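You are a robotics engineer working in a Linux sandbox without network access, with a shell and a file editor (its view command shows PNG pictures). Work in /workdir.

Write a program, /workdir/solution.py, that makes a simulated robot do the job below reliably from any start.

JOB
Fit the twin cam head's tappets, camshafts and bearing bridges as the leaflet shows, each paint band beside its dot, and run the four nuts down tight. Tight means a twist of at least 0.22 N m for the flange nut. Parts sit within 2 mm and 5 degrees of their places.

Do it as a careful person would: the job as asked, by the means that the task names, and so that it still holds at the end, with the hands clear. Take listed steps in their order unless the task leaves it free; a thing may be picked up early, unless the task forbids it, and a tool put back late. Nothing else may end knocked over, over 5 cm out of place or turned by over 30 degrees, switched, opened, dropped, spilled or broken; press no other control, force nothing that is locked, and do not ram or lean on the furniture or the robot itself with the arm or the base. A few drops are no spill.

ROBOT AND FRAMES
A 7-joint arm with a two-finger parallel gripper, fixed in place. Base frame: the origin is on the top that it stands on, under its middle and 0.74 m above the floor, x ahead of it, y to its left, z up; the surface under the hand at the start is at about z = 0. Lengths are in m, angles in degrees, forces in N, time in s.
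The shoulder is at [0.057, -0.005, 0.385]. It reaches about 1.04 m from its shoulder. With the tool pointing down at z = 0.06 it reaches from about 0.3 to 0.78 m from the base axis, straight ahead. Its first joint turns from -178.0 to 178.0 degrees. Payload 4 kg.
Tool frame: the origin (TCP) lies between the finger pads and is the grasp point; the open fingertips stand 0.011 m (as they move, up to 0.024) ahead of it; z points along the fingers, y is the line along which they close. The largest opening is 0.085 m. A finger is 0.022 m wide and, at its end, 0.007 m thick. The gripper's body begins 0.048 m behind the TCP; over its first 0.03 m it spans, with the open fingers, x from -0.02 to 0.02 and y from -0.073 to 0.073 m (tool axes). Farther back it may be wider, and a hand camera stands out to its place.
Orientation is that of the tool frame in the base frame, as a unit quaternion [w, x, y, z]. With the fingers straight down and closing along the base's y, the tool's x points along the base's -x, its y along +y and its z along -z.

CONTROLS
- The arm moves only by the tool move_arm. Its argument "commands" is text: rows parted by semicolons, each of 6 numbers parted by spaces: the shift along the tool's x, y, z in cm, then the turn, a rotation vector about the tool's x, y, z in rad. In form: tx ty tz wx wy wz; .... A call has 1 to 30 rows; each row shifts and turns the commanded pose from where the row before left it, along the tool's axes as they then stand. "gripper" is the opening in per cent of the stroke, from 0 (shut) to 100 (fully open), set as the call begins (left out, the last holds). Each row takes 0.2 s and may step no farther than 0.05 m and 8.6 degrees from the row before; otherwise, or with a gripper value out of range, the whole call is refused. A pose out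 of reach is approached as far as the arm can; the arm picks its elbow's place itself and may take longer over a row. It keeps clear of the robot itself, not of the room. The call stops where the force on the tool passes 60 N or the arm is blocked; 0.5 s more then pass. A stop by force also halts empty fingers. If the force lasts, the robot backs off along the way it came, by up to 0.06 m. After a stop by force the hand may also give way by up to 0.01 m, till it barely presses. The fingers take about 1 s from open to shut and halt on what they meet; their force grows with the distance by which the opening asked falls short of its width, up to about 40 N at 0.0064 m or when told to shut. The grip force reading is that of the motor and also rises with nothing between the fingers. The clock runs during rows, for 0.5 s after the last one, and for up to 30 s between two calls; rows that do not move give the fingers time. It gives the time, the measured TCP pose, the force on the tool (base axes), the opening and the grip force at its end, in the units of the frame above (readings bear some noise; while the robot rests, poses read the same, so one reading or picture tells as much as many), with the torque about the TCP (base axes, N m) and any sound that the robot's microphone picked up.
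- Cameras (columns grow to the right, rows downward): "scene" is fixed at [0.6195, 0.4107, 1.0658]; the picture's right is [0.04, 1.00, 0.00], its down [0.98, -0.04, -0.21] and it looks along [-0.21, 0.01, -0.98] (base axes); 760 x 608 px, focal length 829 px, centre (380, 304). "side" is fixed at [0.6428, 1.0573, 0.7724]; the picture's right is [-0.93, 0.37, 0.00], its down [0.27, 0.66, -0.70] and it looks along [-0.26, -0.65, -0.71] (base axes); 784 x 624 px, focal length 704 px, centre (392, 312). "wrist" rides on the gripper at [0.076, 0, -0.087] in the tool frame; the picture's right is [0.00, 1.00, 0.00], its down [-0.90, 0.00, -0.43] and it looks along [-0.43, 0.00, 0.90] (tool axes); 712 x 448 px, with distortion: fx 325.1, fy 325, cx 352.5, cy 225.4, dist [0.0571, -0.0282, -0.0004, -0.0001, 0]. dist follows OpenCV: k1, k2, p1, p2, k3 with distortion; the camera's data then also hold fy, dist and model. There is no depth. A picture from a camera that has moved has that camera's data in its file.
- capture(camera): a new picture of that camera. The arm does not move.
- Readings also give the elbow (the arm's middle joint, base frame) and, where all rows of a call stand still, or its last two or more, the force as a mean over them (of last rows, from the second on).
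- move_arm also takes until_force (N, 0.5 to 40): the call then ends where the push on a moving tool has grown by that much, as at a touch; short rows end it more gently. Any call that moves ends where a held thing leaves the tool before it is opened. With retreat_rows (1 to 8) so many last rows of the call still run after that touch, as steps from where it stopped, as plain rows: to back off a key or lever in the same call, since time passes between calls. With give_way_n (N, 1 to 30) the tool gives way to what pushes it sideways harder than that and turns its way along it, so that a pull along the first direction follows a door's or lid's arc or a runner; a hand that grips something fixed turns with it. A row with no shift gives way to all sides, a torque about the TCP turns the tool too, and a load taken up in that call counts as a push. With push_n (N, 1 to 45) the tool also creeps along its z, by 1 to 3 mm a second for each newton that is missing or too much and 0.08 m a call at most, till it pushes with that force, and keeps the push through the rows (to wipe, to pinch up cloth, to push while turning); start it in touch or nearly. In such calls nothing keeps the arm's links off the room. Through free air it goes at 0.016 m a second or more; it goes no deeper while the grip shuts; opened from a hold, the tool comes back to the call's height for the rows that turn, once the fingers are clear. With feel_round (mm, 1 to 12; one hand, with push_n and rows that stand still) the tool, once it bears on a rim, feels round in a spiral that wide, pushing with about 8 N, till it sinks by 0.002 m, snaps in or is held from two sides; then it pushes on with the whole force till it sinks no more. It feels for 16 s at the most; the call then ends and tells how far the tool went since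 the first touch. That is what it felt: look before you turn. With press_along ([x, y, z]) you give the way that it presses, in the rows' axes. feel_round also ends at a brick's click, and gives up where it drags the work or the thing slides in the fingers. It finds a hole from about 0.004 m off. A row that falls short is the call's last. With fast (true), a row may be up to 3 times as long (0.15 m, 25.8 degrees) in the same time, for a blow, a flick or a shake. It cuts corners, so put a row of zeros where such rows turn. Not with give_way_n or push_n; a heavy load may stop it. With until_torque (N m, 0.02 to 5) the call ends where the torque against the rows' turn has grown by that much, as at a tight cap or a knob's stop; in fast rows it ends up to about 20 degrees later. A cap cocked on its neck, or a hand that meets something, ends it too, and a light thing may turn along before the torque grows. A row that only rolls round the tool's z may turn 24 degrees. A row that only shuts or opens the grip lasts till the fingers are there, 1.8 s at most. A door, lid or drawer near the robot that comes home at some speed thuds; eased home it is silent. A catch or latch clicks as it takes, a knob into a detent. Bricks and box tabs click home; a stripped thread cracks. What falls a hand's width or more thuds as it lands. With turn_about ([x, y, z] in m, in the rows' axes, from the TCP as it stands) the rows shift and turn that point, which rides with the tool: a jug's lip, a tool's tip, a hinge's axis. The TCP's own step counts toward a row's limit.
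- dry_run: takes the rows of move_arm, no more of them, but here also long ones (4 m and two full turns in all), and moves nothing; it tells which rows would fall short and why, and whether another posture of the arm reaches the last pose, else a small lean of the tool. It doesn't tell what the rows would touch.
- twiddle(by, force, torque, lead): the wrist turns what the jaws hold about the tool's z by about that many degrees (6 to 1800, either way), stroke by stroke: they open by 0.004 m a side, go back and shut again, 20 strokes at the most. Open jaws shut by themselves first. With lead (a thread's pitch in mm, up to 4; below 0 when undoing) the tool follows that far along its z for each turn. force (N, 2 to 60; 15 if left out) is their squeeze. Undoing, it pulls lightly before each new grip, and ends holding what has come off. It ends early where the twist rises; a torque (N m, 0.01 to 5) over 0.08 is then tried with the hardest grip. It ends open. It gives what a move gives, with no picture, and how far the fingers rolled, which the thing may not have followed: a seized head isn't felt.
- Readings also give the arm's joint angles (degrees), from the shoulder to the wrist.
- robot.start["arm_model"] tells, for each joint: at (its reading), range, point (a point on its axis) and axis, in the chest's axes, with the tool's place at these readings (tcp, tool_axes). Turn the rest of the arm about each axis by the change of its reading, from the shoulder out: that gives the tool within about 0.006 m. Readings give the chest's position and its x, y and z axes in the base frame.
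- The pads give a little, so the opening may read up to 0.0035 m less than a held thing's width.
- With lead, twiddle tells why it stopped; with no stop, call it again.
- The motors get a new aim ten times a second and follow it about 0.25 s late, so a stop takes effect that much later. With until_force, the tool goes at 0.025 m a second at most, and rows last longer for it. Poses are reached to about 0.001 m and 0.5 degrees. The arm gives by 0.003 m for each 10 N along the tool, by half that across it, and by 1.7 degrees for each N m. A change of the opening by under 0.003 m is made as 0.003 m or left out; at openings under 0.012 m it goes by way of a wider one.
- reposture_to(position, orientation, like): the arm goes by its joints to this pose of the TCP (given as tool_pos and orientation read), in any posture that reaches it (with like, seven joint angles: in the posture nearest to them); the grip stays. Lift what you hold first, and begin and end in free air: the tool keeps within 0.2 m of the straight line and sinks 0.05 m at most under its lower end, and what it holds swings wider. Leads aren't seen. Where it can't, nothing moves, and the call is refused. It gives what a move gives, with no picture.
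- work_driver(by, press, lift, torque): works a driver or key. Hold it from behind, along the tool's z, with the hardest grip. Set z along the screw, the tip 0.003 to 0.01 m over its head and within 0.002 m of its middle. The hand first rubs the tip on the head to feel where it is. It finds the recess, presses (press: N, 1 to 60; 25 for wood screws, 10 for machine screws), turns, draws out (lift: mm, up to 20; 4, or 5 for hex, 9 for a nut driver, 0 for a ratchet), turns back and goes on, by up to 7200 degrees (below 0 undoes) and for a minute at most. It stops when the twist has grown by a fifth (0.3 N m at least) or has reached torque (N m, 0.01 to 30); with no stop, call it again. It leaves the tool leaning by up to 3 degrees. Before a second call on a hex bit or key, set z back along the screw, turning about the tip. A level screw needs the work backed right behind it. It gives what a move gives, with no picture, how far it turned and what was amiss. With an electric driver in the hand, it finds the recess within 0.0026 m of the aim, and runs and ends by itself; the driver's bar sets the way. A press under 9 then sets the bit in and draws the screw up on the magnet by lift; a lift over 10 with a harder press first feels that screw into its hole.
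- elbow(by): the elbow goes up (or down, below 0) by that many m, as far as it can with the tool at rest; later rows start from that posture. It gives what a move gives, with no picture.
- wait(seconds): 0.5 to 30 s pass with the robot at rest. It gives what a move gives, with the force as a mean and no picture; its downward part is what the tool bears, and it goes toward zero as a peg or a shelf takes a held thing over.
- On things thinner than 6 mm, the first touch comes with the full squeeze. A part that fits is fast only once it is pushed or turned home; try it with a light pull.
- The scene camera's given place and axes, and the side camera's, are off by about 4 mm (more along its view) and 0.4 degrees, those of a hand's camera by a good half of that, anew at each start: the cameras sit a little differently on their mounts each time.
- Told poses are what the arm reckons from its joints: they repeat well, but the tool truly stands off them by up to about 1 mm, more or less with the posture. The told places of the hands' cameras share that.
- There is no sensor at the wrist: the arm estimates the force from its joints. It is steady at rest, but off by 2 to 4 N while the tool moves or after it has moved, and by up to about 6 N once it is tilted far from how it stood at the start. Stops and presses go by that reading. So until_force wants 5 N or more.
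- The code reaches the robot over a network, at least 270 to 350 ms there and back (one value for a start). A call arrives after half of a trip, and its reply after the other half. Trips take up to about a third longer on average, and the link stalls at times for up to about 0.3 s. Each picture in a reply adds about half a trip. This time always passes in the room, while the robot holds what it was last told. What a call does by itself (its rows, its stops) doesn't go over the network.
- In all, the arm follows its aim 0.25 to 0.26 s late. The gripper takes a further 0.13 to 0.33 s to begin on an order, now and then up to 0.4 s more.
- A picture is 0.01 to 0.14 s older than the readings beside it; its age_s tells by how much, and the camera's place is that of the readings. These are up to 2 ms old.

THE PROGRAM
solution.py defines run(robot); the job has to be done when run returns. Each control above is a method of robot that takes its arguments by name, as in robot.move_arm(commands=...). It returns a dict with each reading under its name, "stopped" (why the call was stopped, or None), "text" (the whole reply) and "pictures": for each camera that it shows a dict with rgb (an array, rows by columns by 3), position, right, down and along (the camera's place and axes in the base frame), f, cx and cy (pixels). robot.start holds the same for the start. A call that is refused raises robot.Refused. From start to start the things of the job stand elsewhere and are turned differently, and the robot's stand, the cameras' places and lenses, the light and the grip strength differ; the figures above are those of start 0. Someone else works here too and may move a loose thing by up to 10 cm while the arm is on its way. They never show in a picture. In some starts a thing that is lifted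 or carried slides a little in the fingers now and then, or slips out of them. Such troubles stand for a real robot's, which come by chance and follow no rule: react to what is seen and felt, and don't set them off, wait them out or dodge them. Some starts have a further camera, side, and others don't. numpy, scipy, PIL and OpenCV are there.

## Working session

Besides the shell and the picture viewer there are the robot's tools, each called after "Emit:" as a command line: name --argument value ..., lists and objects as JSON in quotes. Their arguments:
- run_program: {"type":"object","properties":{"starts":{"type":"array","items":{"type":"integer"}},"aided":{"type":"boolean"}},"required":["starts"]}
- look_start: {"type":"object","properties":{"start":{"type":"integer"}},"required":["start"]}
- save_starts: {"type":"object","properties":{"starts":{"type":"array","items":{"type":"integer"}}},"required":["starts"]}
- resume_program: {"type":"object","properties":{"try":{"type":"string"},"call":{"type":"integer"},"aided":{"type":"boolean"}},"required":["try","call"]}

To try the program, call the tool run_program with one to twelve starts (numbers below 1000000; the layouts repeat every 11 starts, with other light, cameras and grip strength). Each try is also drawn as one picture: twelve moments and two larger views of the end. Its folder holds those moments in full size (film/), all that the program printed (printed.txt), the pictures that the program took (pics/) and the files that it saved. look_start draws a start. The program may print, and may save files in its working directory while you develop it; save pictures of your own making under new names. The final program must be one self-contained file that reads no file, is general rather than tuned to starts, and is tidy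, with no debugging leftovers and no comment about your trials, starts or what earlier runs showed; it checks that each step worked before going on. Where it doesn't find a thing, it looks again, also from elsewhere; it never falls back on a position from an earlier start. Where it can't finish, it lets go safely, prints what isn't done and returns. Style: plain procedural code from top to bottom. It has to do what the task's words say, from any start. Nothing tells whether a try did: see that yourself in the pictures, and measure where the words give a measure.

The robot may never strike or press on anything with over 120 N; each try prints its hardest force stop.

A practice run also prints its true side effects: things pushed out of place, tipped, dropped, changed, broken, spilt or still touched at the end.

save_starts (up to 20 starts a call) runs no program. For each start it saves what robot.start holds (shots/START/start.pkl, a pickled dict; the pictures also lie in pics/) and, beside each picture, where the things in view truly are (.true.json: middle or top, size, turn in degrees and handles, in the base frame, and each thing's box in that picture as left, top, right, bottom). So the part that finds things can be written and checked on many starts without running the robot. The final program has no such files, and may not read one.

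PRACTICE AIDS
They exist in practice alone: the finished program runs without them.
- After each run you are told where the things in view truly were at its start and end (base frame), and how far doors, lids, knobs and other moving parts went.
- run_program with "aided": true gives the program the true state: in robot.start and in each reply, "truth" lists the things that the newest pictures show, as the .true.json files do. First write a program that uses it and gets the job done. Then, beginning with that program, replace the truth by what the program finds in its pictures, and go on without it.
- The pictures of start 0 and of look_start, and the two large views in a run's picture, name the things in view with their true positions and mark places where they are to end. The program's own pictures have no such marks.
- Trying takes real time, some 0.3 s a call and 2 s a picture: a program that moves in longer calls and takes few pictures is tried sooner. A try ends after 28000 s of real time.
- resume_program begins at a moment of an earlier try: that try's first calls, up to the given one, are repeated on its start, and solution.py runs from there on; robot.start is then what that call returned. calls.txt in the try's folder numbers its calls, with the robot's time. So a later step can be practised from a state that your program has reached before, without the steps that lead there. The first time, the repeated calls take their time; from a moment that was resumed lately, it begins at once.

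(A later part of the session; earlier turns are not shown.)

```bash
cd /workdir && cat src/p2.py
```

```text
# ---------------------------------------------------------------- seeing

def told_pose(picture):
    u, _, v = np.linalg.svd(np.array([picture['right'], picture['down'], picture['along']], float).T)
    return vec(*picture['position']), u @ v


def camera_of(picture, on_hand):
    cam = SimpleNamespace(
        image=picture['rgb'].astype(np.float32), told=told_pose(picture),
        focus=vec(picture['f'], picture.get('fy', picture['f'])), centre=vec(picture['cx'], picture['cy']),
        dist=picture.get('dist', np.zeros(5)), on_hand=on_hand, tool=arm.pose, before=None)
    if on_hand:
        cam.image *= world.balance
        cam.image = masked(cam, finger_boxes(arm.pose, arm.gap), 0.0015)
    return cam


def snapshot(name='wrist'):
    """A new picture. The hand camera's told place is also the steadiest reading of the tool's pose."""
    picture = arm.robot.capture(camera=name)['pictures'][name]
    if name == 'wrist':
        pose = compose(told_pose(picture), inverse(arm.camera))
        arm.bias += 0.15 * (arm.pose[0] - pose[0])
        arm.pose = pose
        refine_aim()
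    return camera_of(picture, name == 'wrist')


def eye_of(cam):
    return compose(cam.told, world.mount) if cam.on_hand else cam.told


def project(cam, points):
    position, axes = eye_of(cam)
    local = (points - position) @ axes
    x, y = np.moveaxis(local[..., :2] / np.maximum(local[..., 2:], 0.005), -1, 0)
    k1, k2, p1, p2, k3 = cam.dist
    r = np.minimum(x * x + y * y, 2.0)
    gain = 1 + r * (k1 + r * (k2 + r * k3))
    bent = np.stack([x * gain + 2 * p1 * x * y + p2 * (r + 2 * x * x),
                     y * gain + 2 * p2 * x * y + p1 * (r + 2 * y * y)], -1)
    return np.clip(bent * cam.focus + cam.centre, -5000, 5000)


def masked(cam, boxes, margin=0.001):
    """The camera's image with NaN wherever it shows one of the boxes."""
    mask = np.zeros(cam.image.shape[:2], np.uint8)
    for pose, half in boxes:
        outline = project(cam, corners_of([(pose, half + margin)]))
        cv2.fillConvexPoly(mask, cv2.convexHull(outline.round().astype(np.int32)), 1)
    return np.where(mask[..., None] > 0, np.float32('nan'), cam.image)


def without(cam, boxes):
    return SimpleNamespace(**{**vars(cam), 'image': masked(cam, boxes)})


def sampled(image, pixels):
    if not pixels.size:
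        return np.zeros((*pixels.shape[:-1], 3))
    grid = pixels.astype(np.float32).reshape(-1, pixels.shape[-2], 2)
    values = cv2.remap(image, grid, None, cv2.INTER_LINEAR, borderMode=cv2.BORDER_CONSTANT, borderValue=(np.nan,) * 3)
    return values.reshape(*pixels.shape[:-1], -1)


def colours(cam, points):
    return sampled(cam.image, project(cam, points))


def tinge(rgb, name):
    """How far the colours lean towards the named one, whatever their brightness."""
    r, g, b = np.moveaxis(rgb, -1, 0)
    lead = {'blue': np.minimum(b - r, 2.5 * (b - g)), 'red': r - np.maximum(g, b), 'green': g - np.maximum(r, 0.85 * b),
            'yellow': np.minimum(r, 1.15 * g) - b, 'brass': 3 * np.clip(g - (r + b) / 2, 0, np.maximum(r - b, 0)),
            'grey': rgb.min(-1) - rgb.max(-1), 'black': 60 + 0 * r}[name]
    return lead / (r + g + b + 30)


def mean_colour(cam, points):
    values = colours(cam, points)
    values = values[np.isfinite(values[:, 0])]
    return np.median(values, 0) if len(values) > len(points) / 3 else np.full(3, np.nan)


# An outline is an array of rows: a point, its normal, its tangent, and the colour step that is
# expected along the normal (zeros where any step will do).
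ANY, LIGHTER, BRASS = vec(0, 0, 0), vec(0.58, 0.58, 0.58), vec(0.85, 0.2, -0.5)
LESS = {'blue': vec(0.75, 0.1, -0.65), 'red': vec(-0.7, 0.55, 0.45)}


def contour(points, normals, tangents, step=ANY):
    return np.stack(np.broadcast_arrays(points, normals, tangents, step), 1)


def circle(centre, radius, count, step=ANY):
    normals = around(0 * UP, 1.0, count)
    return contour(centre + radius * normals, normals, np.cross(UP, normals), step)


def segment(a, b, count, step=ANY):
    tangent = unit(b - a)
    return contour(np.linspace(a, b, count), np.cross(tangent, UP), tangent, step)


def band_colour(kind):
    return 'blue' if kind.startswith('inlet') else 'red'


def is_fitted(x, y):
    return any(norm(place[0][:2] - (x, y)) < 0.002 for _, place in world.fitted)


def head_outline(eye):
    """The head's holes, dots, stud ends and flanks as they show from eye, in the head's frame."""
    pieces = [circle(vec(x, 0, FACE), 0.009, 24, LIGHTER) for x in (-0.0545, 0.0545)]
    for side, colour, bore in ((1, 'blue', 0.01425), (-1, 'red', 0.0122)):
        y = side * CAM_LINE
        pieces.append(circle(vec(-0.012, side * 0.052, FACE), 0.0054, 24, LESS[colour]))
        pieces += [circle(vec(x, side * 0.052, FACE), 0.0044, 20, LIGHTER) for x in (-0.084, 0.084)]
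        pieces += [circle(vec(x, y, TAPPET_TOP), bore - 0.0004, 24) if is_fitted(x, y)
                   else circle(vec(x, y, FACE), bore, 24, LIGHTER) for x in BORES]
        pieces += [circle(vec(x, side * STUD_LINE, STUD_TOP), 0.0039, 16) for x in (-PEDESTAL, PEDESTAL)]
        if side * eye[1] < 0.035:
            pieces.append(segment(vec(-0.09, side * 0.0625, FACE), vec(0.09, side * 0.0625, FACE), 24))
    return np.vstack(pieces)


def camshaft_outline(kind, eye):
    """The shaft's flanks and the band's ends as they show from eye, in the shaft's frame."""
    along, paint = vec(1, 0, 0), LESS[band_colour(kind)]
    facing = unit(eye * [0, 1, 1])
    flank = np.cross(facing, along)
    bulge = 0.01 ** 2 / norm(eye[1:])
    pieces = []
    for side in (-1, 1):
        for a, b, radius in ((0, 0.012, 0.0101), (0.015, 0.026, 0.01), (0.044, 0.065, 0.01), (0.096, 0.11, 0.011)):
            xs = np.arange(a + 0.001, b, 0.002 if radius == 0.01 else 0.001)
            axis = np.outer(np.r_[-xs, xs], along)
            pieces.append(contour(axis + side * radius * flank + bulge * facing, side * flank, along))
        angles = np.linspace(-0.9, 0.9, 14)[:, None]
        radial = np.cos(angles) * facing + np.sin(angles) * flank
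        pieces.append(contour(side * 0.013 * along + 0.01 * radial, side * along, np.cross(along, radial), paint))
    return np.vstack(pieces)


def hidden(eye, points, boxes):
    """Which of the points have one of the boxes between them and the eye."""
    rays = eye - points
    blocked = np.zeros(len(points), bool)
    for (centre, axes), half in boxes:
        start, way = (points + 0.002 * unit(rays) - centre) @ axes, rays @ axes + 1e-12
        one, other = (-half - start) / way, (half - start) / way
        blocked |= np.maximum(np.minimum(one, other).max(1), 0) < np.minimum(np.maximum(one, other).min(1), 1)
    return blocked


def stands_out(view, points, face):
    """Where a face with this normal shows. Bright steel that mirrors the table looks like the table."""
    rays = unit(view.eye - points)
    facing = np.sum(face * rays, 1)
    return (facing > view.dull) | (facing > 0) & ((2 * facing[:, None] * face - rays) @ view.up > 0)


def creases(view, points, tangents, *faces):
    """The points of an edge at which one of the faces that meet there stands out."""
    across = np.cross(tangents, unit(view.eye - points))
    shown = np.any([stands_out(view, points, face) for face in faces], 0) if faces else True
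    return contour(points, unit(across), tangents)[shown & (norm(across) > 0.3)]


def straight(view, a, b, *faces):
    return creases(view, np.linspace(a, b, 4 + int(norm(b - a) / 0.002))[1:-1], unit(b - a), *faces)


def rim(view, centre, radius, face, outer=1):
    """The edge of a round end, or with outer = 0 that of a hole in it."""
    radial = around(0 * UP, 1.0, 8 + int(2200 * radius))
    return creases(view, centre + radius * radial, np.cross(UP, radial), face, outer * radial)


def drum(view, radius, top, bottom):
    radial = around(0 * UP, 1.0, 120)
    shown = stands_out(view, radius * radial + (top + bottom) / 2 * UP, radial)
    return [rim(view, top * UP, radius, UP), rim(view, bottom * UP, radius, -UP)] + [
        straight(view, flank + top * UP, flank + bottom * UP) for flank in radius * radial[shown != np.roll(shown, 1)]]


def bridge_edges(view):
    pieces = []
    for along in (EYE[0], -EYE[0]):
        for face, z in ((UP, 0 * UP), (-UP, -0.018 * UP)):
            pieces.append(rim(view, STUD_LINE * along + z, 0.0042, face, 0))
            for x in (0.056,) if face[2] > 0 else (0.056, 0.039, 0.017):
                ends = [x * along + z + side * 0.008 * EYE[1] for side in (-1, 1)]
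                pieces.append(straight(view, *ends, face, along * (x > 0.05)))
        for side in (EYE[1], -EYE[1]):
            bends = [x * along + 0.008 * side + z * UP for x, z in
                     ((0, 0), (0.056, 0), (0.056, -0.018), (0.039, -0.018), (0.017, -0.018), (0, -0.018))]
            pieces += [straight(view, *bends[k:k + 2], side, face) for k, face in ((0, UP), (1, along), (2, -UP), (4, -UP))]
            radial = around(0 * UP, 1.0, 32)[1:16][:, [0, 2, 1]]
            arch = CAM_LINE * along + 0.008 * side - 0.018 * UP + 0.011 * radial
            pieces.append(creases(view, arch, np.cross(side, radial), side, -radial))
    return pieces


def nut_edges(view):
    corners, flats = around(0 * UP, 0.0075, 6), around(0 * UP, 1.0, 12)[1::2]
    hexagon = [rim(view, 0 * UP, 0.0042, UP, 0)]
    for k in range(6):
        a, b, foot = corners[k - 1], corners[k], -0.0066 * UP
        hexagon += [straight(view, a, b, UP, flats[k - 1]), straight(view, a + foot, b + foot, flats[k - 1]),
                    straight(view, b, b + foot, flats[k - 1], flats[k])]
    flange = [rim(view, -0.0068 * UP, 0.0087, UP), rim(view, -NUT_HEIGHT * UP, 0.0087, -UP),
              rim(view, -NUT_HEIGHT * UP, 0.0042, -UP, 0)]
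    pieces = []
    for rows, z, radius in ((np.vstack(hexagon), -0.0074, 0.009), (np.vstack(flange), -0.001, 0.0071)):
        share = (z - rows[:, 0, 2]) / (view.eye[2] - rows[:, 0, 2])
        crossing = rows[:, 0] + share[:, None] * (view.eye - rows[:, 0])
        pieces.append(rows[(share < 0) | (norm(crossing[:, :2]) > radius)])
    return pieces


def lobe_edges(view):
    flank = np.cross(unit(view.eye * [0, 1, 1]), EYE[0])
    ridges = [x * EYE[0] + way * max(0.015, 0.008 + 0.014 * np.sign(x) * way[1]) for x in BORES for way in (flank, -flank)]
    return [straight(view, ridge - 0.006 * EYE[0], ridge + 0.006 * EYE[0]) for ridge in ridges]


def whole_outline(kind, eye, up):
    """A part's edges as they show from eye, however it lies; eye and up are given in its own frame."""
    shape = PARTS[kind].shape
    view = SimpleNamespace(eye=eye, up=up, dull={'exhaust tappet': 0.25, 'nut': 0.5}.get(kind, 1.0))
    if shape == 'tappet':
        return np.vstack(drum(view, PARTS[kind].width / 2 - 0.0001, 0, -0.024))
    if shape == 'bridge':
        return np.vstack(bridge_edges(view))
    if shape == 'camshaft':
        return np.vstack([camshaft_outline(kind, eye)] + lobe_edges(view))
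    return np.vstack(nut_edges(view))


def outline_of(kind, pose, cam, whole=False):
    """The edges that the camera should see on a thing at this pose, in the base frame.

    Of an upright part these are only the plainest, unless the whole outline is asked for.
    """
    shape = 'head' if kind == 'head' else PARTS[kind].shape
    eye = compose(inverse(pose), eye_of(cam))[0]
    if whole:
        rows = whole_outline(kind, eye, pose[1][2])
    elif shape == 'head':
        rows = head_outline(eye)
        boxes = deck_boxes(ORIGIN) + held_boxes(compose(inverse(pose), cam.tool))
        rows = rows[~hidden(eye, rows[:, 0], boxes)]
    elif shape == 'tappet':
        rows = circle(0 * UP, PARTS[kind].width / 2 - 0.0002, 48)
    elif shape == 'nut':
        corners, flange = around(0 * UP, 0.0075, 6), circle(-0.007 * UP, 0.0087, 36, -BRASS)
        rows = np.vstack([circle(0 * UP, 0.0042, 24, BRASS), flange[(flange[:, 1] @ unit(eye) > -0.1) & (pose[0][2] < 0.03)]] + [
            segment(0.85 * a + 0.15 * b, 0.15 * a + 0.85 * b, 6) for a, b in zip(corners, np.roll(corners, -1, 0))])
    elif shape == 'bridge':
        rows = np.vstack([piece for side in (-1, 1) for piece in (
            circle(vec(side * STUD_LINE, 0, 0), 0.0042, 24),
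            segment(side * vec(-0.05, -0.008, 0), side * vec(0.05, -0.008, 0), 30))])
    else:
        rows = camshaft_outline(kind, eye)
    rows[:, :3] = rows[:, :3] @ pose[1].T
    rows[:, 0] += pose[0]
    return rows


def find_edges(cam, rows, span):
    """Search along each normal for its edge.

    Returns the points whose search lay in view, how far off their edges are (in pixels, NaN where
    there is none), and by how many pixels a shift of the point along each axis would move the edge.
    """
    points, normals, tangents, steps = np.moveaxis(rows, 1, 0)
    rays = points - eye_of(cam)[0]
    across = unit(np.cross(tangents, rays))
    slope = np.sum(across * normals, 1)
    lever = across * (np.sign(slope) * cam.focus[0] / norm(rays))[:, None]
    offsets = np.linspace(-span, span, 21)
    pixels = np.abs(slope) * cam.focus[0] / norm(rays)
    values = colours(cam, points[:, None] + normals[:, None] * offsets[:, None])
    seen = np.isfinite(values).all((1, 2)) & (np.abs(slope) > 0.3)
    if not seen.any():
        return points[seen], np.zeros(0), lever[seen]
    values, steps, pixels = values[seen], steps[seen], pixels[seen]
    spacing = pixels * span / 10
    change = gaussian_filter1d(values, max(0.7 / np.median(spacing), 0.7), axis=1, order=1, mode='nearest')
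    strength = np.where(norm(steps)[:, None] > 0, np.sum(change * steps[:, None], 2), norm(change))
    best = np.argmax(strength * (1 - 0.4 * (offsets / span) ** 2), 1)
    index = np.clip(best, 1, 19)
    before, peak, after = (strength[np.arange(len(index)), index + k] for k in (-1, 0, 1))
    place = index - 10 + np.clip(0.5 * (before - after) / np.minimum(before - 2 * peak + after, -1e-6), -2, 2)
    found = (best > 1) & (best < 19) & (peak / spacing > 4)
    return points[seen], np.where(found, place * spacing, np.nan), lever[seen]


def robust_solve(matrix, misses, limit, prior, offset):
    """Least squares with Tukey's weights; prior and offset hold the unknowns near their first guess."""
    matrix, misses = matrix[np.isfinite(misses)], misses[np.isfinite(misses)]
    step = np.zeros(len(prior))
    for width in limit * vec(3, 2, 1.4, 1, 1):
        weights = np.maximum(1 - ((misses - matrix @ step) / width) ** 2, 0) ** 2
        normal = matrix.T @ (matrix * weights[:, None]) + np.diag(prior ** -2.0)
        step = np.linalg.solve(normal, matrix.T @ (weights * misses) - offset / prior ** 2)
    return step, np.linalg.inv(normal)


def freedom(x=0.0, y=0.0, z=0.0, roll=0.0, pitch=0.0, yaw=0.0):
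    return np.maximum(vec(x, y, z, roll, pitch, yaw), 1e-7)


FLAT = freedom(x=0.01, y=0.01, yaw=0.1)


def fit(kind, pose, cams, free=FLAT, spans=(0.004, 0.002, 0.0012), frame=None, whole=False):
    """Pull a thing's outline onto the edges in the pictures, as far as free allows along frame's axes."""
< truncated lines 324-397 >
...in peaks(score, least, radius / cell / 2, most)]


def edge_match(kind, pose, cam, width=0.0009):
    """How well the picture's colour steps line up with the outline at this pose, from 0 to 1."""
    points, normals, tangents, _ = np.moveaxis(outline_of(kind, pose, cam), 1, 0)
    a, b, c, d = colours(cam, points + width * np.stack([normals, -normals, tangents, -tangents]))
    across, along = norm(a - b), norm(c - d)
    scores = np.maximum(across - along, 0) / (across + 15)
    return np.nansum(scores) / max(np.isfinite(scores).sum(), 24)


def head_in(cam, centre, half):
    """The head's pose from its two dots and its holes, or None."""
    flat, places = plan_view(cam, vec(*centre[:2], FACE), half, 0.001 if half < 0.35 else 0.002)
    best = None
    reds = paint_spots(flat, places, 'red', 0.0055, 0.03, 30)
    for blue in paint_spots(flat, places, 'blue', 0.0055, 0.03, 40):
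        for red in reds:
            if abs(norm(blue - red) - 0.104) < 0.008:
                axes = spin(heading(blue - red) - np.pi / 2)
                pose = (blue + red) / 2 - axes @ vec(-0.012, 0, FACE), axes
                found = fit('head', pose, [cam], freedom(x=0.01, y=0.01, z=0.008, yaw=0.1), (0.005, 0.004, 0.003, 0.002))
                if found.count > 50 and found.match > 0.4 and (best is None or found.count > best.count):
                    best = found
    return best and at_height(best.pose, 0)


def tray_in(flats, places, colour):
    """The floor of the tray of this colour as a box, from plan views of the table, or None."""
    cell = places[0, 1, 0] - places[0, 0, 0]
    mask = np.any([tinge(flat, colour) > (0.14 if colour == 'blue' else 0.07) for flat in flats], 0)
    mask &= norm(places - SHOULDER * [1, 1, 0]) < 0.98
    mask = cv2.morphologyEx(mask.astype(np.uint8), cv2.MORPH_CLOSE, np.ones((9, 9), np.uint8))
    best, floor = 0.012, None
    for patch in cv2.findContours(mask, cv2.RETR_EXTERNAL, cv2.CHAIN_APPROX_SIMPLE)[0]:
        middle, sides, angle = cv2.minAreaRect(patch)
        area, (x, y) = cv2.contourArea(patch) * cell ** 2, vec(*sides) * cell / 2
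        if area > best and max(x, y) < 0.165 and min(x, y) > 0.045:
            pose = vec(*places[0, 0, :2] + cell * vec(*middle), 0), spin(angle * DEG)
            best, floor = area, box(pose, (-x, x), (-y, y), (0, TRAY_FLOOR))
    return floor


def opened(mask, cells):
    """The mask without what is narrower than so many cells."""
    return cv2.morphologyEx(mask.astype(np.uint8), cv2.MORPH_OPEN, np.ones((cells, cells), np.uint8)) > 0


def bare_in(flats, places):
    """Where plan views show the table's top, whose colour is the commonest round the head."""
    hues = np.array([flat / (flat.sum(2, keepdims=True) + 1) for flat in flats])
    samples = hues[:, norm(places - world.head[0]) < 0.2][:, ::5].reshape(-1, 3)
    samples = samples[np.isfinite(samples[:, 0])]
    table = max(samples[::10], key=lambda hue: np.sum(norm(samples - hue) < 0.03))
    bare = [cv2.medianBlur((norm(hue - table) < 0.055).astype(np.uint8), 3) for hue in hues]
    return np.any([opened(mask, 5) for mask in bare], 0)


def depth_in(mask, cell):
    """How far each cell lies from the edge of the mask."""
    return cell * cv2.distanceTransform(np.pad(mask, 1).astype(np.uint8), cv2.DIST_L2, 5)[1:-1, 1:-1]


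def guesses_in(cam, kind, centre, half):
    """Rough poses at which the picture may show a part of this kind."""
    part = PARTS[kind]
    cell = np.clip(0.8 * norm(eye_of(cam)[0] - centre) / cam.focus[0], 0.0005, 0.001)
    proud = 0.008 * UP * (part.shape == 'camshaft')
    flat, places = plan_view(cam, centre + proud, half, cell)
    if part.shape == 'tappet':
        return [(p, EYE) for p in round_spots(flat, places, part.width / 2, 0.35, 14)]
    if part.shape == 'bridge':
        holes = round_spots(flat, places, 0.0043, 0.35, 24)
        return [((a + b) / 2, spin(heading(a - b))) for k, a in enumerate(holes) for b in holes[:k]
                if abs(norm(a - b) - 2 * STUD_LINE) < 0.005]
    if part.shape == 'nut':
        spots = [p for p in round_spots(flat, places, 0.0043, 0.25, 24)
                 if tinge(mean_colour(cam, around(p, 0.0055)), 'yellow') > 0.03]
        yaws = np.arange(0, 60, 6) * DEG
    else:
        spots = [p - proud for p in paint_spots(flat, places, band_colour(kind), 0.012, 0.08, 4)]
        yaws = np.arange(0, 180, 2) * DEG
    return [max(((p, spin(yaw)) for yaw in yaws), key=lambda pose: edge_match(kind, pose, cam)) for p in spots]


def looks_like(kind, pose, cam):
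    """Whether the colours at this pose are those of the part."""
    shape = PARTS[kind].shape
    if shape == 'nut':
        return tinge(mean_colour(cam, around(pose[0], 0.0056)), 'yellow') > 0.02
    if shape == 'camshaft':
        band, bare = (mean_colour(cam, pose[0] + 0.009 * UP + np.outer(xs, pose[1][:, 0]))
                      for xs in (np.linspace(-0.01, 0.01, 9), vec(-24, -21, -18, 18, 21, 24) / 1000))
        return tinge(band, band_colour(kind)) > 0.12 > tinge(bare, band_colour(kind))
    top = mean_colour(cam, around(pose[0], 0.005 if shape == 'bridge' else 0.008))
    grey = tinge(top, 'blue') < (0.17 if kind == 'exhaust tappet' else 0.08) and tinge(top, 'green') < 0.08 and tinge(top, 'yellow') < 0.1
    return grey and (kind == 'exhaust tappet' or top.mean() > 70)


def convincing(thing, cam):
    least = 0.33 if PARTS[thing.kind].shape == 'camshaft' else 0.52
    return thing.count > 24 and thing.share > 0.65 and thing.match > least and looks_like(thing.kind, thing.pose, cam)


def sprocket_first(pose, cam):
    """The camshaft's pose with x towards its black sprocket, or None if its ends do not tell."""
    disc = vec(0.124, 0, 0) + around(0 * UP, 0.018, 24)[:, [2, 0, 1]]
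    poses = [spun(pose, yaw) for yaw in (0, np.pi)]
    paint = mean_colour(cam, around(pose[0] + 0.009 * UP, 0.004)).max()
    shades = [mean_colour(cam, p + disc[disc[:, 2] > 0] @ axes.T).max() / paint for p, axes in poses]
    one, other = np.nan_to_num(shades, nan=0.27)
    return poses[int(other < one)] if min(one, other) < min(0.75 * max(one, other), 0.271) else None


def parts_in(cam, kind, centre, half):
    """The parts of this kind that lie within half of centre, at its height."""
    found = [fit(kind, pose, [cam], spans=(0.005, 0.003, 0.002, 0.0015))
             for pose in guesses_in(cam, kind, centre, half)]
    kept = []
    for thing in sorted(found, key=lambda thing: -thing.match):
        if convincing(thing, cam) and all(norm(thing.pose[0] - other.pose[0]) > 0.014 for other in kept):
            if PARTS[kind].shape == 'camshaft':
                thing.pose = sprocket_first(thing.pose, cam)
            if thing.pose:
                kept.append(thing)
    return kept


def driver_in(cam, centre, half):
    """Boxes around the red handle of the nut driver, which stands tall among the parts."""
    flat, places = plan_view(cam, vec(*centre[:2], 0.1), half, 0.002)
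    mask = (tinge(flat, 'red') > 0.2).astype(np.uint8)
    boxes = []
    for patch in cv2.findContours(mask, cv2.RETR_EXTERNAL, cv2.CHAIN_APPROX_SIMPLE)[0]:
        (column, row), sides, angle = cv2.minAreaRect(patch)
        if 0.045 < max(sides) * 0.002 < 0.12 and min(sides) * 0.002 > 0.008:
            pose = places[0, 0] + 0.002 * vec(column, row, 0), spin((angle + 90 * (sides[1] > sides[0])) * DEG)
            boxes += [box(pose, (-0.05, 0.05), (-0.011, 0.011), (-0.015, 0.01)),
                      box(pose, (-0.013, 0.013), (-0.013, 0.013), (-0.1, -0.065))]
    return boxes


HUES = {'inlet tappet': ('grey', -0.11), 'exhaust tappet': ('black', 0.36), 'inlet camshaft': ('blue', 0.14),
        'exhaust camshaft': ('red', 0.14), 'bridge': ('grey', -0.11), 'nut': ('brass', 0.06)}


def likeness(kind, rgb):
    """From -1 to 1, how much the colours are those of the part."""
    name, least = HUES[kind]
    return np.tanh((tinge(rgb, name) - least) / 0.04)


def core_of(kind):
    """Points inside a part, which have its colour from wherever they are seen."""
    shape = PARTS[kind].shape
    if shape == 'tappet':
        return np.vstack([around(z * UP, 0.007, 6) for z in (-0.002, -0.012, -0.022)])
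    if shape == 'nut':
        return np.vstack([around(-0.001 * UP, 0.0058, 12), around(-0.007 * UP, 0.007, 12)])
    if shape == 'bridge':
        return np.linspace(-0.052, 0.052, 19)[:, None] * EYE[0] - 0.005 * UP
    return grid_of((0.01, 0.006, 0.006), (0.01, 0.006, 0.006))


def ranked(kind, poses, cams, shifts, whole=False):
    """Each pose moved by that of the shifts at which it suits the pictures' edges and colours best, best first."""
    maps = [(edge_field(cam.image)[..., None].view(np.float32), likeness(kind, cam.image)) for cam in cams]
    small, level = PARTS[kind].shape in ('tappet', 'nut'), level_at(middle_of(kind, poses[0]))
    results = []
    for pose in poses:
        moves = shifts(pose) if callable(shifts) else shifts
        total, count = np.zeros((2, 2, len(moves)))
        for cam, (field, like) in zip(cams, maps):
            rows = outline_of(kind, pose, cam, whole)
            if not len(rows):
                continue
            offsets = (project(cam, pose[0] + moves) - project(cam, pose[0]))[:, None].astype(np.float32)
            pixels = project(cam, rows[:, 0])
            way = (project(cam, rows[:, 0] + 0.0005 * rows[:, 2]) - pixels) @ [1, 1j]
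            edges = sampled(field, pixels.astype(np.float32) + offsets).view(np.complex64)[..., 0]
            edges = -(edges * (way.conj() / way).astype(np.complex64)).real
            hues = sampled(like, project(cam, pose[0] + core_of(kind) @ pose[1].T) + offsets)[..., 0]
            for k, values in enumerate((edges, hues)):
                total[k] += np.nan_to_num(values).mean(1)
                count[k] += np.isfinite(values).mean(1)
        edges, hues = total / (count + 0.1 * len(cams))
        score = edges + 0.4 * hues
        if whole:
            over = lowest_of(kind, pose) + moves[:, 2] - small * level
            score = score + 40 * np.minimum(over + 0.002, 0) - small * np.clip(12 * (over - 0.002), 0, 0.08)
        best = np.argmax(score)
        results.append(SimpleNamespace(score=score[best], edges=edges[best], hue=hues[best],
                                       pose=(pose[0] + moves[best], pose[1])))
    return sorted(results, key=lambda result: -result.score)


def attitudes(kind):
    """The ways in which a part of this kind may come to lie, as far as its outline tells them apart."""
    shape = PARTS[kind].shape
    if shape in ('tappet', 'nut'):
        tilts, turns = ((0, 25, 50, 75, 100, 125, 150, 180), (0, 20, 40)) if shape == 'nut' else ((0, 25, 45, 65, 90), (0,))
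        return [spin(yaw) @ turned([0, tilt, 0]) @ spin(turn * DEG) for tilt in vec(*tilts) * DEG for turn in turns
                for yaw in np.linspace(0, 2 * np.pi, 1 + int(23 * np.sin(tilt)), endpoint=False)]
    return [spin(yaw) @ turned([0, pitch, 0]) @ turned([roll, 0, 0]) for yaw in np.arange(0, 180, 4) * DEG
            for pitch in vec(-28, -14, 0, 14, 28) * DEG for roll in np.arange(0, 360, 90 if shape == 'bridge' else 360) * DEG]


def pulled_in(kind, pose, cams):
    """The pose at which the part's whole outline lies on the edges near it."""
    shape = PARTS[kind].shape
    free = freedom(0.005, 0.005, 0.005, 0.2 * (shape != 'camshaft'), 0.2, 0.2 * (shape != 'tappet'))
    spans = (0.002, 0.0015, 0.0012) if shape == 'nut' else (0.004, 0.003, 0.002, 0.002, 0.0015, 0.0012)
    return fit(kind, pose, cams, free, spans, whole=True).pose


def lying_at(kind, spot, cams, turns, reach=0.012):
    """The likeliest pose of a part whose middle is near the spot, with one of these turns or nearly."""
    poses = [(spot - middle_of(kind, (0 * UP, axes)), axes) for axes in turns]
    shifts = grid_of((max(reach, 0.03 * (kind == 'bridge')), reach, 0.009), (0.002, 0.002, 0.003))
    rough = ranked(kind, poses, cams, lambda pose: shifts @ spin(heading(pose[1][:, 0])).T, True)
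    shifts = grid_of((0.0015, 0.0015, 0.002), (0.0005, 0.0005, 0.001))
    poses = [guess.pose for guess in ranked(kind, [guess.pose for guess in rough[:30]], cams, shifts, True)[:8]]
    return ranked(kind, poses + [pulled_in(kind, pose, cams) for pose in poses], cams, np.zeros((1, 3)), True)[0]


def novelty(cam, flat, places):
    """From 0.2 to 1, how much a plan view differs from the one taken from the same pose before."""
    if cam.before is None:
        return 1.0
    old = colours(cam.before, places)
    return np.clip(norm(cv2.GaussianBlur(flat - old, None, 1.0)) / (norm(flat) + norm(old) + 60) / 0.09 - 0.2, 0.2, 1)


def patches_of(kind, cams, centre, half):
    """Places round centre, at its height, at which the pictures show a new patch of the part's colour, with their scores."""
    size = 2.0 if kind == 'nut' else 3.0
    views = [(cam, *plan_view(cam, centre, half, 0.002)) for cam in cams]
    likes = np.array([(likeness(kind, flat) + 1) / 2 * novelty(cam, flat, places) for cam, flat, places in views])
    like = np.nansum(likes, 0) / (np.isfinite(likes).sum(0) + 0.3)
    score = cv2.GaussianBlur(like, None, size) - 0.7 * cv2.GaussianBlur(like, None, 4 * size)
    return [(score[index], views[0][2][index]) for index in peaks(score, 0.05, 6, 60)]


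def hollowness(kind, pose, cams):
    """How much the tappet's lower end, rather than its top, looks like the mouth of a cup: dark within a lighter rim."""
    total, radius = 0.0, PARTS[kind].width / 2
    radii = np.r_[np.linspace(0.003, radius - 0.0035, 5), radius - 0.0015]
    for cam in cams:
        eye = compose(inverse(pose), eye_of(cam))[0]
        for z, sign in ((0.0, -1), (-PARTS[kind].height, 1)):
            facing = -sign * unit(eye - z * UP)[2]
            shades = colours(cam, pose[0] + np.array([around(z * UP, r, 24) for r in radii]) @ pose[1].T).mean(2) + 5
            if facing > 0.25 and np.isfinite(shades).mean(1).min() > 0.6:
                darkness = 0.64 - np.nanpercentile(shades[:-1], 10) / np.nanmedian(shades[-1])
                total += sign * facing * np.clip(darkness, -0.3, 0.3)
    return total


def right_way_round(kind, pose, cams):
    """Settle what an outline leaves open: which end of a tappet is its top, and how a camshaft is turned."""
    shape = PARTS[kind].shape
    if shape == 'tappet' and hollowness(kind, pose, cams) < 0:
        return compose(pose, (-PARTS[kind].height * UP, turned([np.pi, 0, 0])))
    if shape == 'camshaft':
        ends = [end for end in (sprocket_first(pose, cam) for cam in cams) if end]
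        way = sum(end[1][:, 0] for end in ends) if ends else 0 * UP
        if norm(way) < 0.5:
            return None
        level = spin(heading(way)) @ turned([0, -np.arcsin(unit(way)[2]), 0])
        rolls = [(pose[0], level @ turned([roll, 0, 0])) for roll in np.arange(0, 360, 4) * DEG]
        return ranked(kind, rolls, cams, np.zeros((1, 3)), True)[0].pose
    return pose
```

```bash
cd /workdir && sed -n 320,400p src/p2.py
```

```text
def fit(kind, pose, cams, free=FLAT, spans=(0.004, 0.002, 0.0012), frame=None, whole=False):
    """Pull a thing's outline onto the edges in the pictures, as far as free allows along frame's axes."""
    frame = pose[1] if frame is None else frame
    total = np.zeros(6)
    for span in spans:
        found = [find_edges(cam, outline_of(kind, pose, cam, whole), span) for cam in cams]
        points, misses, levers = (np.concatenate(column) for column in zip(*found))
        matrix = np.c_[levers @ frame, np.cross(points - pose[0], levers) @ frame]
        step, spread = robust_solve(matrix, misses, max(600 * span, 1.2), free, total)
        pose = pose[0] + frame @ step[:3], turned(frame @ step[3:]) @ pose[1]
        total += step
    agree = np.abs(np.nan_to_num(misses, nan=9) - matrix @ step) < 1.0
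    return SimpleNamespace(kind=kind, pose=pose, shift=total, spread=np.sqrt(np.diag(spread)), count=agree.sum(),
                           share=agree.sum() / max(len(agree), 1), match=edge_match(kind, pose, cams[-1]), stray=False)


def calibrate(head, cams):
    """Refine the hand camera's mounting and the head's pose together, from views turned differently."""
    prior = np.r_[0.01, 0.01, 0.1, 0.003, 0.003, 0.007, [0.4 * DEG] * 3]
    total = np.zeros(9)
    for span in (0.007, 0.005, 0.003, 0.002, 0.0015, 0.0012):
        rows, misses = [], []
        for cam in cams:
            points, miss, levers = find_edges(cam, outline_of('head', head, cam), span)
            eye, axes = eye_of(cam)
            rows.append(np.c_[levers[:, :2], np.cross(points - head[0], levers)[:, 2],
                              -levers @ axes, -np.cross(points - eye, levers) @ axes])
            misses.append(miss)
        step, _ = robust_solve(np.vstack(rows), np.concatenate(misses), max(900 * span, 1.2), prior, total)
        head = head[0] + vec(*step[:2], 0), head[1] @ spin(step[2])
        world.mount = compose(world.mount, (step[3:6], turned(step[6:])))
        total += step
    return head


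def plan_view(cam, centre, half, cell):
    """The picture as it would look from straight above the level of centre, and each cell's place."""
    steps = np.arange(-half, half, cell)
    places = centre + np.stack(np.meshgrid(steps, steps, [0.0]), -1)[:, :, 0]
    return colours(cam, places), places


def peaks(score, least, apart, most):
    """Indices of the highest local maxima of a score map."""
    score = np.nan_to_num(score).astype(np.float32)
    size = 2 * int(apart) + 1
    rows, columns = np.nonzero((score >= cv2.dilate(score, np.ones((size, size), np.uint8))) & (score > least))
    order = np.argsort(-score[rows, columns])[:most]
    return list(zip(rows[order], columns[order]))


def paint_spots(flat, places, colour, radius, least, most=10):
    """The middles of patches of this colour and size that stand out from what is around them."""
    cell = places[0, 1, 0] - places[0, 0, 0]
    amount = np.nan_to_num(tinge(flat, colour)).astype(np.float32)
    score = cv2.GaussianBlur(amount, None, 0.55 * radius / cell) - cv2.GaussianBlur(amount, None, 1.6 * radius / cell)
    return [places[index] for index in peaks(score, least, radius / cell, most)]


def edge_field(image):
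    """Each pixel's direction of change as a complex number of twice its angle, of size 1 at a clear edge."""
    smooth = cv2.GaussianBlur(image, None, 0.8)
    slope = (cv2.Sobel(smooth, -1, 1, 0) + 1j * cv2.Sobel(smooth, -1, 0, 1)) / 8
    return ((slope ** 2).sum(2) / ((np.abs(slope) ** 2).sum(2) + 3.0 ** 2)).astype(np.complex64)


def round_spots(flat, places, radius, least, most):
    """The middles of circles of this radius, from the directions of the edges around them."""
    cell = places[0, 1, 0] - places[0, 0, 0]
    field = np.nan_to_num(edge_field(flat))
    steps = np.arange(-int(radius / cell) - 3, int(radius / cell) + 4)
    grid = steps + 1j * steps[:, None]
    ring = np.exp(-0.5 * ((np.abs(grid) - radius / cell) / 0.7) ** 2)
    kernel = ring * np.exp(2j * np.angle(grid)) / ring.sum()
    score = sum(cv2.filter2D(side(field).astype(np.float32), -1, side(kernel)) for side in (np.real, np.imag))
    return [places[index] for index in peaks(score, least, radius / cell / 2, most)]


def edge_match(kind, pose, cam, width=0.0009):
```

```bash
cd /workdir && sed -n 1,390p src/p3.py
```

```text
# ---------------------------------------------------------------- finding things

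def viewpoint(target, distance, roll, sight=15 * DEG):
    """A pose in reach from which the hand camera sees the target at this angle to the fingers."""
    for lean in sorted(np.arange(-24, 60, 4) * DEG, key=abs):
        axes = attitude(heading(target - SHOULDER) + roll, lean * vec(np.cos(roll), -np.sin(roll)))
        pose = target - axes @ (CAMERA + distance * vec(-np.sin(sight), 0, np.cos(sight))), axes
        if in_reach(pose) and in_reach(aloft(pose)):
            break
    return drawn_in(pose)


def look_at(target, distance, roll=None):
    if roll is None:
        roll = np.clip(wrist_roll(), -140 * DEG, 140 * DEG)
    travel(aloft(viewpoint(target, distance, roll)))
    return snapshot()


def head_spots():
    """Where to look for the head, and from how far: high enough to clear the easel where it is a guess."""
    if world.head:
        yield world.head[0], 0.28
    seen = head_in(snapshot('scene'), vec(0.3, 0.2, 0), 0.65)
    if seen:
        yield seen[0], 0.28
    travel(at_height(arm.aim, 0.37))
    for angle in (40, 0, 80, -40):
        yield 0.45 * spin(angle * DEG)[:, 0], 0.42


def find_head():
    """Look for the head where it was, then where the fixed camera has it, then everywhere."""
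    for spot, distance in head_spots():
        for roll in (None, 0.0):
            cam = look_at(vec(*spot[:2], FACE), distance, roll)
            seen = head_in(cam, spot, 0.8 * distance)
            if seen:
                world.head = seen
                return True
    return False


def track_head(cam):
    """Update the head's pose from a picture. Tells whether it showed about where it was."""
    for free, spans in ((freedom(x=0.0004, y=0.0004, yaw=0.1 * DEG), (0.002, 0.0015, 0.0012)),
                        (FLAT, (0.005, 0.003, 0.002, 0.0012))):
        seen = fit('head', world.head, [cam], free, spans)
        if seen.count > 35 and seen.share > 0.6:
            world.head = seen.pose
            return True
    return False


def learn_camera():
    """Measure how the hand camera sits on its mount, and its colour cast, from three views of the head."""
    for _ in range(3):
        if not find_head():
            return False
        first = 1 if wrist_roll() > 0 else -1
        cams = [look_at(world.head[0] + FACE * UP, 0.21, first * roll * DEG) for roll in (120, 0, -120)]
        mount = world.mount
        world.head = calibrate(world.head, cams)
        checks = [fit('head', world.head, [cam]) for cam in cams]
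        if all(check.share > 0.65 and norm(check.shift[:3]) < 0.001 for check in checks):
            metal = np.nanmean([mean_colour(cam, around(world.head[0] + FACE * UP, 0.012)) for cam in cams], 0)
            world.balance = (metal.mean() / metal).astype(np.float32)
            return True
        world.mount = mount
    return False


def find_trays():
    """Note where the trays stand. One that the fixed camera misses is sought across the head from the other."""
    flat, places = plan_view(snapshot('scene'), vec(0.3, 0.15, TRAY_FLOOR), 0.8, 0.004)
    green, blue = (tray_in([flat], places, colour) for colour in ('green', 'blue'))
    middle = world.head[0]
    way = green[0][0] - middle if green else middle - blue[0][0] if blue else 0.3 * unit(np.cross(middle, UP))
    world.trays = {'green': middle + way, 'blue': blue[0][0] if blue else middle - way}


def tour_of(stops):
    """Views of each stop, a spot, a distance and the kinds sought there, with the picture laid along the row both ways."""
    row = heading(world.trays['green'] - world.trays['blue'])
    return [(vec(*spot[:2], 0.02), distance, kinds, wrap(row - heading(spot - SHOULDER) + side * np.pi / 2))
            for side in (-1, 1) for spot, distance, kinds in stops[::side]]


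def plan_tour():
    """The views that take in both trays and the table round the head."""
    green, blue = ((spot, 0.33, [kind for kind, part in PARTS.items() if part.tray == colour])
                   for colour, spot in world.trays.items())
    world.tour = tour_of([green, (world.head[0], 0.44, []), blue])


def wanted(kind):
    return sum(other == kind for other, _ in world.todo)


def survey(tour):
    """Take the views of a tour, and note the driver and the upright parts that are still wanted. Returns the pictures."""
    cams, found, driver = [], [], []
    set_jaws(STROKE)
    for spot, distance, kinds, roll in tour:
        cams.append(look_at(spot, distance, np.clip(roll, -150 * DEG, 150 * DEG)))
        cam = without(cams[-1], head_boxes())
        for kind in filter(wanted, kinds):
            found += parts_in(cam, kind, vec(*spot[:2], PARTS[kind].rest), 0.2)
        driver = driver or driver_in(cam, spot, 0.22)
    world.loose, world.driver = [], driver or world.driver
    for thing in sorted(found, key=lambda thing: -thing.match):
        if all(norm(thing.pose[0] - other.pose[0]) > 0.014 for other in world.loose):
            world.loose.append(thing)
            world.homes.setdefault(thing.kind, thing.pose)
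    return cams


def loose(kind):
    return [thing for thing in world.loose if thing.kind == kind]


def forget(thing):
    world.loose = [other for other in world.loose if other is not thing]


def loose_boxes():
    return [part for thing in world.loose for part in part_boxes(thing.kind, thing.pose)] + world.driver


# ---------------------------------------------------------------- finding a part that has strayed

def map_table(cams):
    """Note the table's free room, the trays, and the easel, which slopes up on the robot's side of the row."""
    flats, (places, *_) = zip(*[plan_view(without(cam, head_boxes()), world.head[0], 0.6, CELL) for cam in cams])
    bare, (one, other) = bare_in(flats, places), world.trays.values()
    across = unit(np.cross(other - one, UP))
    behind = (places - one) @ across * -np.sign(one @ across) > 0.11
    easel = opened(behind & ~opened(bare, 9), 15)
    slope = places + np.minimum(depth_in(easel, CELL) / 0.55, 0.26)[..., None] * UP
    world.easel = slope[::2, ::2][easel[::2, ::2]]
    world.pans = [pan for pan in (tray_in(flats, places, colour) for colour in ('green', 'blue')) if pan]
    world.places, world.room = places, depth_in(bare, CELL)


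def on_easel(spot):
    return ((norm((world.easel - spot)[:, :2]) < 0.01) & (world.easel[:, 2] > 0.04)).any()


def suspects(kind, cams, near):
    """Where the pictures seem to show a stray part of this kind, likeliest first."""
    shape, head = PARTS[kind].shape, world.head
    fitted = [part for other, place in world.fitted if other == kind for part in part_boxes(kind, compose(head, place))]
    cams = [without(cam, loose_boxes() + fitted) for cam in cams]
    beside = [without(cam, head_boxes()) for cam in cams]
    low, high = {'camshaft': ((0.02, 0.035, 0.05, 0.065), (0.08, 0.095, 0.11, 0.125)),
                 'tappet': ((0.012,), (0.074,))}.get(shape, ((0.012,), (0.07, 0.09, 0.11)))
    patches = [(score, spot, views) for views, heights, half in ((beside, low, 0.65), (cams, high, 0.15)) for z in heights
               for score, spot in patches_of(kind, views, head[0] + z * UP, half)
               if shape == 'camshaft' or (level_at(spot) > TRAY_RIM) == (z > FACE) and not on_easel(spot)]
    turns = [axes for axes in attitudes(kind) if shape == 'camshaft' or np.abs(axes[2]).max() > 0.98]
    spots, guesses = [], []
    for score, spot, views in sorted(patches, key=lambda patch: 0.15 * norm((patch[1] - near)[:2]) - patch[0]):
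        if len(spots) < 6 and all(norm(spot - other) > 0.03 for other in spots):
            views = [cam for cam in views if np.isfinite(mean_colour(cam, around(spot, 0.01))).all()]
            guess = lying_at(kind, spot, sorted(views, key=lambda cam: norm(eye_of(cam)[0] - spot))[:3], turns)
            spots.append(spot)
            guesses.append((guess.score + score, middle_of(kind, guess.pose)))
    return [spot for score, spot in sorted(guesses, key=lambda guess: -guess[0])[:3] if score > 0.6]


def close_views(kind, spot):
    """Pictures of a spot from four sides, each from as near as there is room for."""
    boxes, cams = loose_boxes() + head_boxes(), []
    points = np.vstack([surface_points(boxes), world.easel])
    ring = around(spot + 0.004 * UP, 0.005, 6)
    distances = (0.16, 0.19, 0.22, 0.26) if PARTS[kind].shape in ('tappet', 'nut') else (0.25, 0.3)
    set_jaws(STROKE)
    for roll in vec(135, 45, -45, -135) * (DEG if wrist_roll() > 0 else -DEG):
        for tool in (viewpoint(spot, distance, roll, sight * DEG) for sight in (32, 15) for distance in distances):
            seen = not hidden(compose(tool, arm.camera)[0], spot[None] + 0.004 * UP, boxes)[0]
            if seen and clearance(tool, STROKE, points) > 0.015:
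                if travel(aloft(tool)) and not move(tool, until_force=12):
                    cam = snapshot()
                    cams.append(without(cam, [part for part in boxes if hidden(eye_of(cam)[0], ring, [part]).any()]))
                break
    return cams


def stances_of(kind):
    """The attitudes in which a part can rest, each with the number of quarter turns that it then still needs."""
    shape = PARTS[kind].shape
    if shape == 'camshaft':
        return [(abs(roll) / 60, turned([roll * DEG, 0, 0])) for roll in range(-180, 180, 10)]
    side = 100 if shape == 'nut' else 90
    turns = [(0, (0, 0, 0)), (1, (0, side, 0)), (1, (0, -side, 0)), (2, (0, 180, 0))]
    turns += [(2, (90, 0, 0)), (2, (-90, 0, 0))] * (shape == 'bridge')
    return [(rank, turned(vec(*turn) * DEG)) for rank, turn in turns]


def at_rest(kind, pose):
    """The pose set flat on what is under the part, if it nearly is; of a round part that leans, with y level."""
    shape, middle, axes = PARTS[kind].shape, middle_of(kind, pose), pose[1]
    if shape in ('tappet', 'nut') and abs(axes[2, 2]) < np.cos(15 * DEG):
        axes = spin(heading(axes[:, 2])) @ turned([0, tilt_of(axes), 0])
    for _, stance in stances_of(kind) * (shape != 'camshaft'):
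        off = np.cross(axes @ stance[2], UP)
        if axes[2] @ stance[2] > np.cos((6 if shape == 'bridge' else 15) * DEG):
            flat = turned(unit(off) * np.arcsin(norm(off))) @ axes
            flat = middle - middle_of(kind, (0 * UP, flat)), flat
            over = lowest_of(kind, flat) - level_at(middle)
            if abs(over) < 0.003:
                return raised(flat, -over)
    return pose[0], axes


def inspect(kind, spot, expected=None):
    """Look at a stray part from close by and note how it lies. Tells whether there is one."""
    cams = close_views(kind, spot)
    if len(cams) < 2:
        return False
    best = lying_at(kind, spot, cams, attitudes(kind))
    if expected:
        again = lying_at(kind, spot, cams, [expected[1]])
        best = again if again.score > best.score - 0.04 else best
    pose = right_way_round(kind, best.pose, cams)
    if best.edges < (0.5 if PARTS[kind].shape == 'tappet' else 0.35) or best.hue < 0 or pose is None:
        return False
    if any(other == kind and norm(compose(world.head, place)[0] - best.pose[0]) < 0.008 for other, place in world.fitted):
        return False
    world.loose.append(SimpleNamespace(kind=kind, pose=at_rest(kind, pose), stray=True))
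    return True


def turns_up(kind, cams, known, near):
    """Inspect what a survey shows of this kind besides the known parts. Tells whether the search is over."""
    fresh = [thing for thing in loose(kind) if all(norm(thing.pose[0] - old.pose[0]) > 0.004 for old in known)]
    for thing in fresh:
        forget(thing)
    found = [inspect(kind, middle_of(kind, thing.pose)) for thing in fresh if not on_easel(thing.pose[0])]
    return any(found) or len(loose(kind)) >= wanted(kind) or any(inspect(kind, spot) for spot in suspects(kind, cams, near))


def find_part(kind, near):
    """Search for a further part of this kind: from the usual views, which show what has changed, then from others."""
    if not find_head():
        return
    known, usual = loose(kind), survey(world.tour)
    for cam, before in zip(usual, world.before):
        cam.before = before
    map_table(usual)
    if not turns_up(kind, usual, known, near):
        find_trays()
        spots = [near] + [(2 * spot + world.head[0]) / 3 for spot in world.trays.values()]
        turns_up(kind, survey(tour_of([(spot, 0.3, PARTS) for spot in spots])), known, near)


# ---------------------------------------------------------------- planning

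def opening(kind):
    return PARTS[kind].width + PARTS[kind].play


def grips_of(kind):
    """Poses of the tool in an upright part's own frame, each with the price of its lean."""
    part = PARTS[kind]
    shaft = part.shape == 'camshaft'
    for pitch in np.arange(-24, 25, 3) * DEG:
        for roll in np.arange(-36, 37, 3) * DEG if shaft else [0.0]:
            for side in (0, np.pi) if shaft else [0.0]:
                corner = (0.004 if kind == 'nut' else 0.011) * abs(np.sin(pitch)) + 0.017 * abs(np.sin(roll))
                axes = attitude(side, (pitch, 0))
                depth = (part.bite - corner) / np.cos(roll)
                position = vec(0.008 * shaft, 0, -depth) - tip_length(part.width) * axes[:, 2]
                rolled = turned([roll, 0, 0])
                yield (rolled @ position, rolled @ axes), 14 * np.hypot(pitch, roll)


def turns_of(pose, count):
    return [spun(pose, k * 2 * np.pi / count) for k in range(count)]


def workable(tool):
    return in_reach(tool) and in_reach(aloft(tool)) and abs(roll_of(tool)) < 160 * DEG


def room_at(tool, gap, points):
    return min(clearance(raised(tool, up), gap, points) for up in (0, 0.012, 0.025))


def reachable(tool):
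    return feasible(aloft(tool), raised(tool, -0.005))


def balks_at(tool):
    """How often the hand has come to grief in about this pose."""
    return sum(norm(tool[0] - other[0]) < 0.012 and np.trace(tool[1].T @ other[1]) > 2.8 for other in world.balked)


def clutter_round(thing):
    points = surface_points(loose_boxes() + head_boxes())
    return np.vstack([points, world.easel]) if thing.stray else points


def upright(thing):
    axes = thing.pose[1]
    return abs(axes[2, 0]) < 3 * DEG and tilt_of(axes) < (25 if PARTS[thing.kind].shape == 'camshaft' else 3) * DEG


def plan_for(thing, place):
    """The cheapest way to take an upright thing and set it at the place on the head, or None."""
    kind, width = thing.kind, PARTS[thing.kind].width
    clutter, deck = clutter_round(thing), surface_points(deck_boxes(world.head))
    fingers, floor = corners_of(finger_boxes(ORIGIN, width)), level_at(thing.pose[0]) + 0.001
    symmetry = {'tappet': 24, 'nut': 6, 'bridge': 2, 'camshaft': 1}[PARTS[kind].shape]
    places = turns_of(place, 24 if kind == 'nut' else symmetry)
    options, now = [], wrist_roll()
    for grip, price in grips_of(kind):
        takes = [(pose, compose(pose, grip)) for pose in turns_of(thing.pose, symmetry)]
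        takes = [(pose, tool, roll_of(tool), price + 15 * balks_at(tool)) for pose, tool in takes
                 if workable(tool) and tool[0][2] + min(fingers @ tool[1][2]) > floor]
        puts = [(pose, raised(compose(world.head, compose(pose, grip)), PARTS[kind].short)) for pose in places if takes]
        for put, tool in puts:
            if workable(tool):
                view = max(put[0][:2] @ (tool[1][:, 0] @ world.head[1])[:2], 0.0)
                roll = roll_of(tool)
                options += [(cost + 25 * view + 0.5 * (abs(first - now) + abs(roll - first)),
                             grip, take, take_tool, put, tool) for take, take_tool, first, cost in takes]
    rooms, refused = {}, set()
    for least in (0.004, 0.002, 0.0005):
        for _, grip, take, take_tool, put, put_tool in sorted(options, key=lambda option: option[0]):
            ends = put_tool, take_tool
            for tool, gap, points in zip(ends, (width + RELEASE, opening(kind)), (deck, clutter)):
                if id(tool) not in rooms:
                    rooms[id(tool)] = room_at(tool, gap, points)
            if any(rooms[id(tool)] < least or id(tool) in refused for tool in ends):
                continue
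            refused.update(id(tool) for tool in ends if not reachable(tool))
            if not any(id(tool) in refused for tool in ends):
                return SimpleNamespace(grip=grip, take=take, put=put)
    return None


def clasps_of(thing):
    """Where the jaws may close on a part as it lies: its pose, a frame in it whose y they close along, and the width."""
    part, across = PARTS[thing.kind], turned([90 * DEG, 0, 0])
    middle = middle_of(thing.kind, ORIGIN)
    if part.shape == 'camshaft':
        return [(thing.pose, (vec(0.008, 0, 0), turned([roll * DEG, 0, 0])), part.width) for roll in range(0, 180, 10)]
    if part.shape == 'bridge':
        clasps = [(thing.pose, (middle + vec(x, 0, 0), axes), width) for x in (0, -0.046, 0.046)
                  for axes, width in ((EYE, part.width), (across, part.height))]
    else:
        point, width = (-0.0074 * UP, FLANGE) if part.shape == 'nut' else (middle, part.width)
        clasps = [(pose, (point, EYE), width) for pose in turns_of(thing.pose, 12)[:6]]
        clasps.append((thing.pose, (middle, across), part.height))
    return [(pose, frame, width) for pose, frame, width in clasps if abs(pose[1][2] @ frame[1][:, 1]) < 0.35]


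def may_lean(ups):
    """Whether the hand may be held with each of these upward directions in its own frame; the camera is on its x side."""
    x, y, z = np.moveaxis(ups, -1, 0)
    return (z < -np.cos(52 * DEG)) & (x > -np.sin(42 * DEG)) & (np.abs(y) < np.sin(42 * DEG))


def turning_grips(thing):
    """Ways to take a part as it lies and let it go in another attitude, or so near to one that it tips into it."""
    kind, shape = thing.kind, PARTS[thing.kind].shape
    tipping = {'tappet': {0: 20, 1: 20}, 'nut': {0: 40, 1: 10}}.get(shape, {})
    ends = [(rank, miss * DEG, stance @ turned([0, miss * DEG, 0])) for rank, stance in stances_of(kind)
            for miss in range(-40, 41, 10) if abs(miss) <= tipping.get(rank, 0)]
    prices, ups, soles = map(np.array, zip(*[(25 * rank + 10 * abs(miss), axes[2], lowest_of(kind, (0 * UP, axes)))
                                             for rank, miss, axes in ends]))
    floor = max(lowest_of(kind, thing.pose), 0) + 0.0012
    for pose, clasp, width in clasps_of(thing):
        hand = corners_of(hand_boxes(ORIGIN, width))
        for axes in (clasp[1] @ attitude(side, (pitch * DEG, 0)) for side in (0, np.pi) for pitch in range(-180, 180, 10)):
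            leans = tilt_of(-pose[1] @ axes) + np.arccos(np.clip(-ups @ axes[:, 2], -1, 1))
            for along, depth in PAD_SPOTS if may_lean(pose[1][2] @ axes) else []:
                grip = clasp[0] - axes @ vec(along, 0, tip_length(width) - depth), axes
                tool, corners = compose(pose, grip), grip[0] + hand @ axes.T
                drops = np.maximum(soles + 0.001 - (corners @ ups.T).min(0), 0)
                costs = prices + 3 * leans + 1000 * drops + 200 * abs(along) + 0.02 / depth + 15 * balks_at(tool)
                fits = may_lean(ups @ axes) & (drops < (0.007 if tipping else 0.0005))
                if pose[0][2] + min(corners @ pose[1][2]) > floor:
                    for k in sorted(np.flatnonzero(fits), key=costs.__getitem__)[:3]:
                        yield SimpleNamespace(price=costs[k], pose=pose, grip=grip, tool=tool, width=width, rank=ends[k][0],
                                              miss=ends[k][1], stance=((drops[k] - soles[k]) * UP, ends[k][2]))
```

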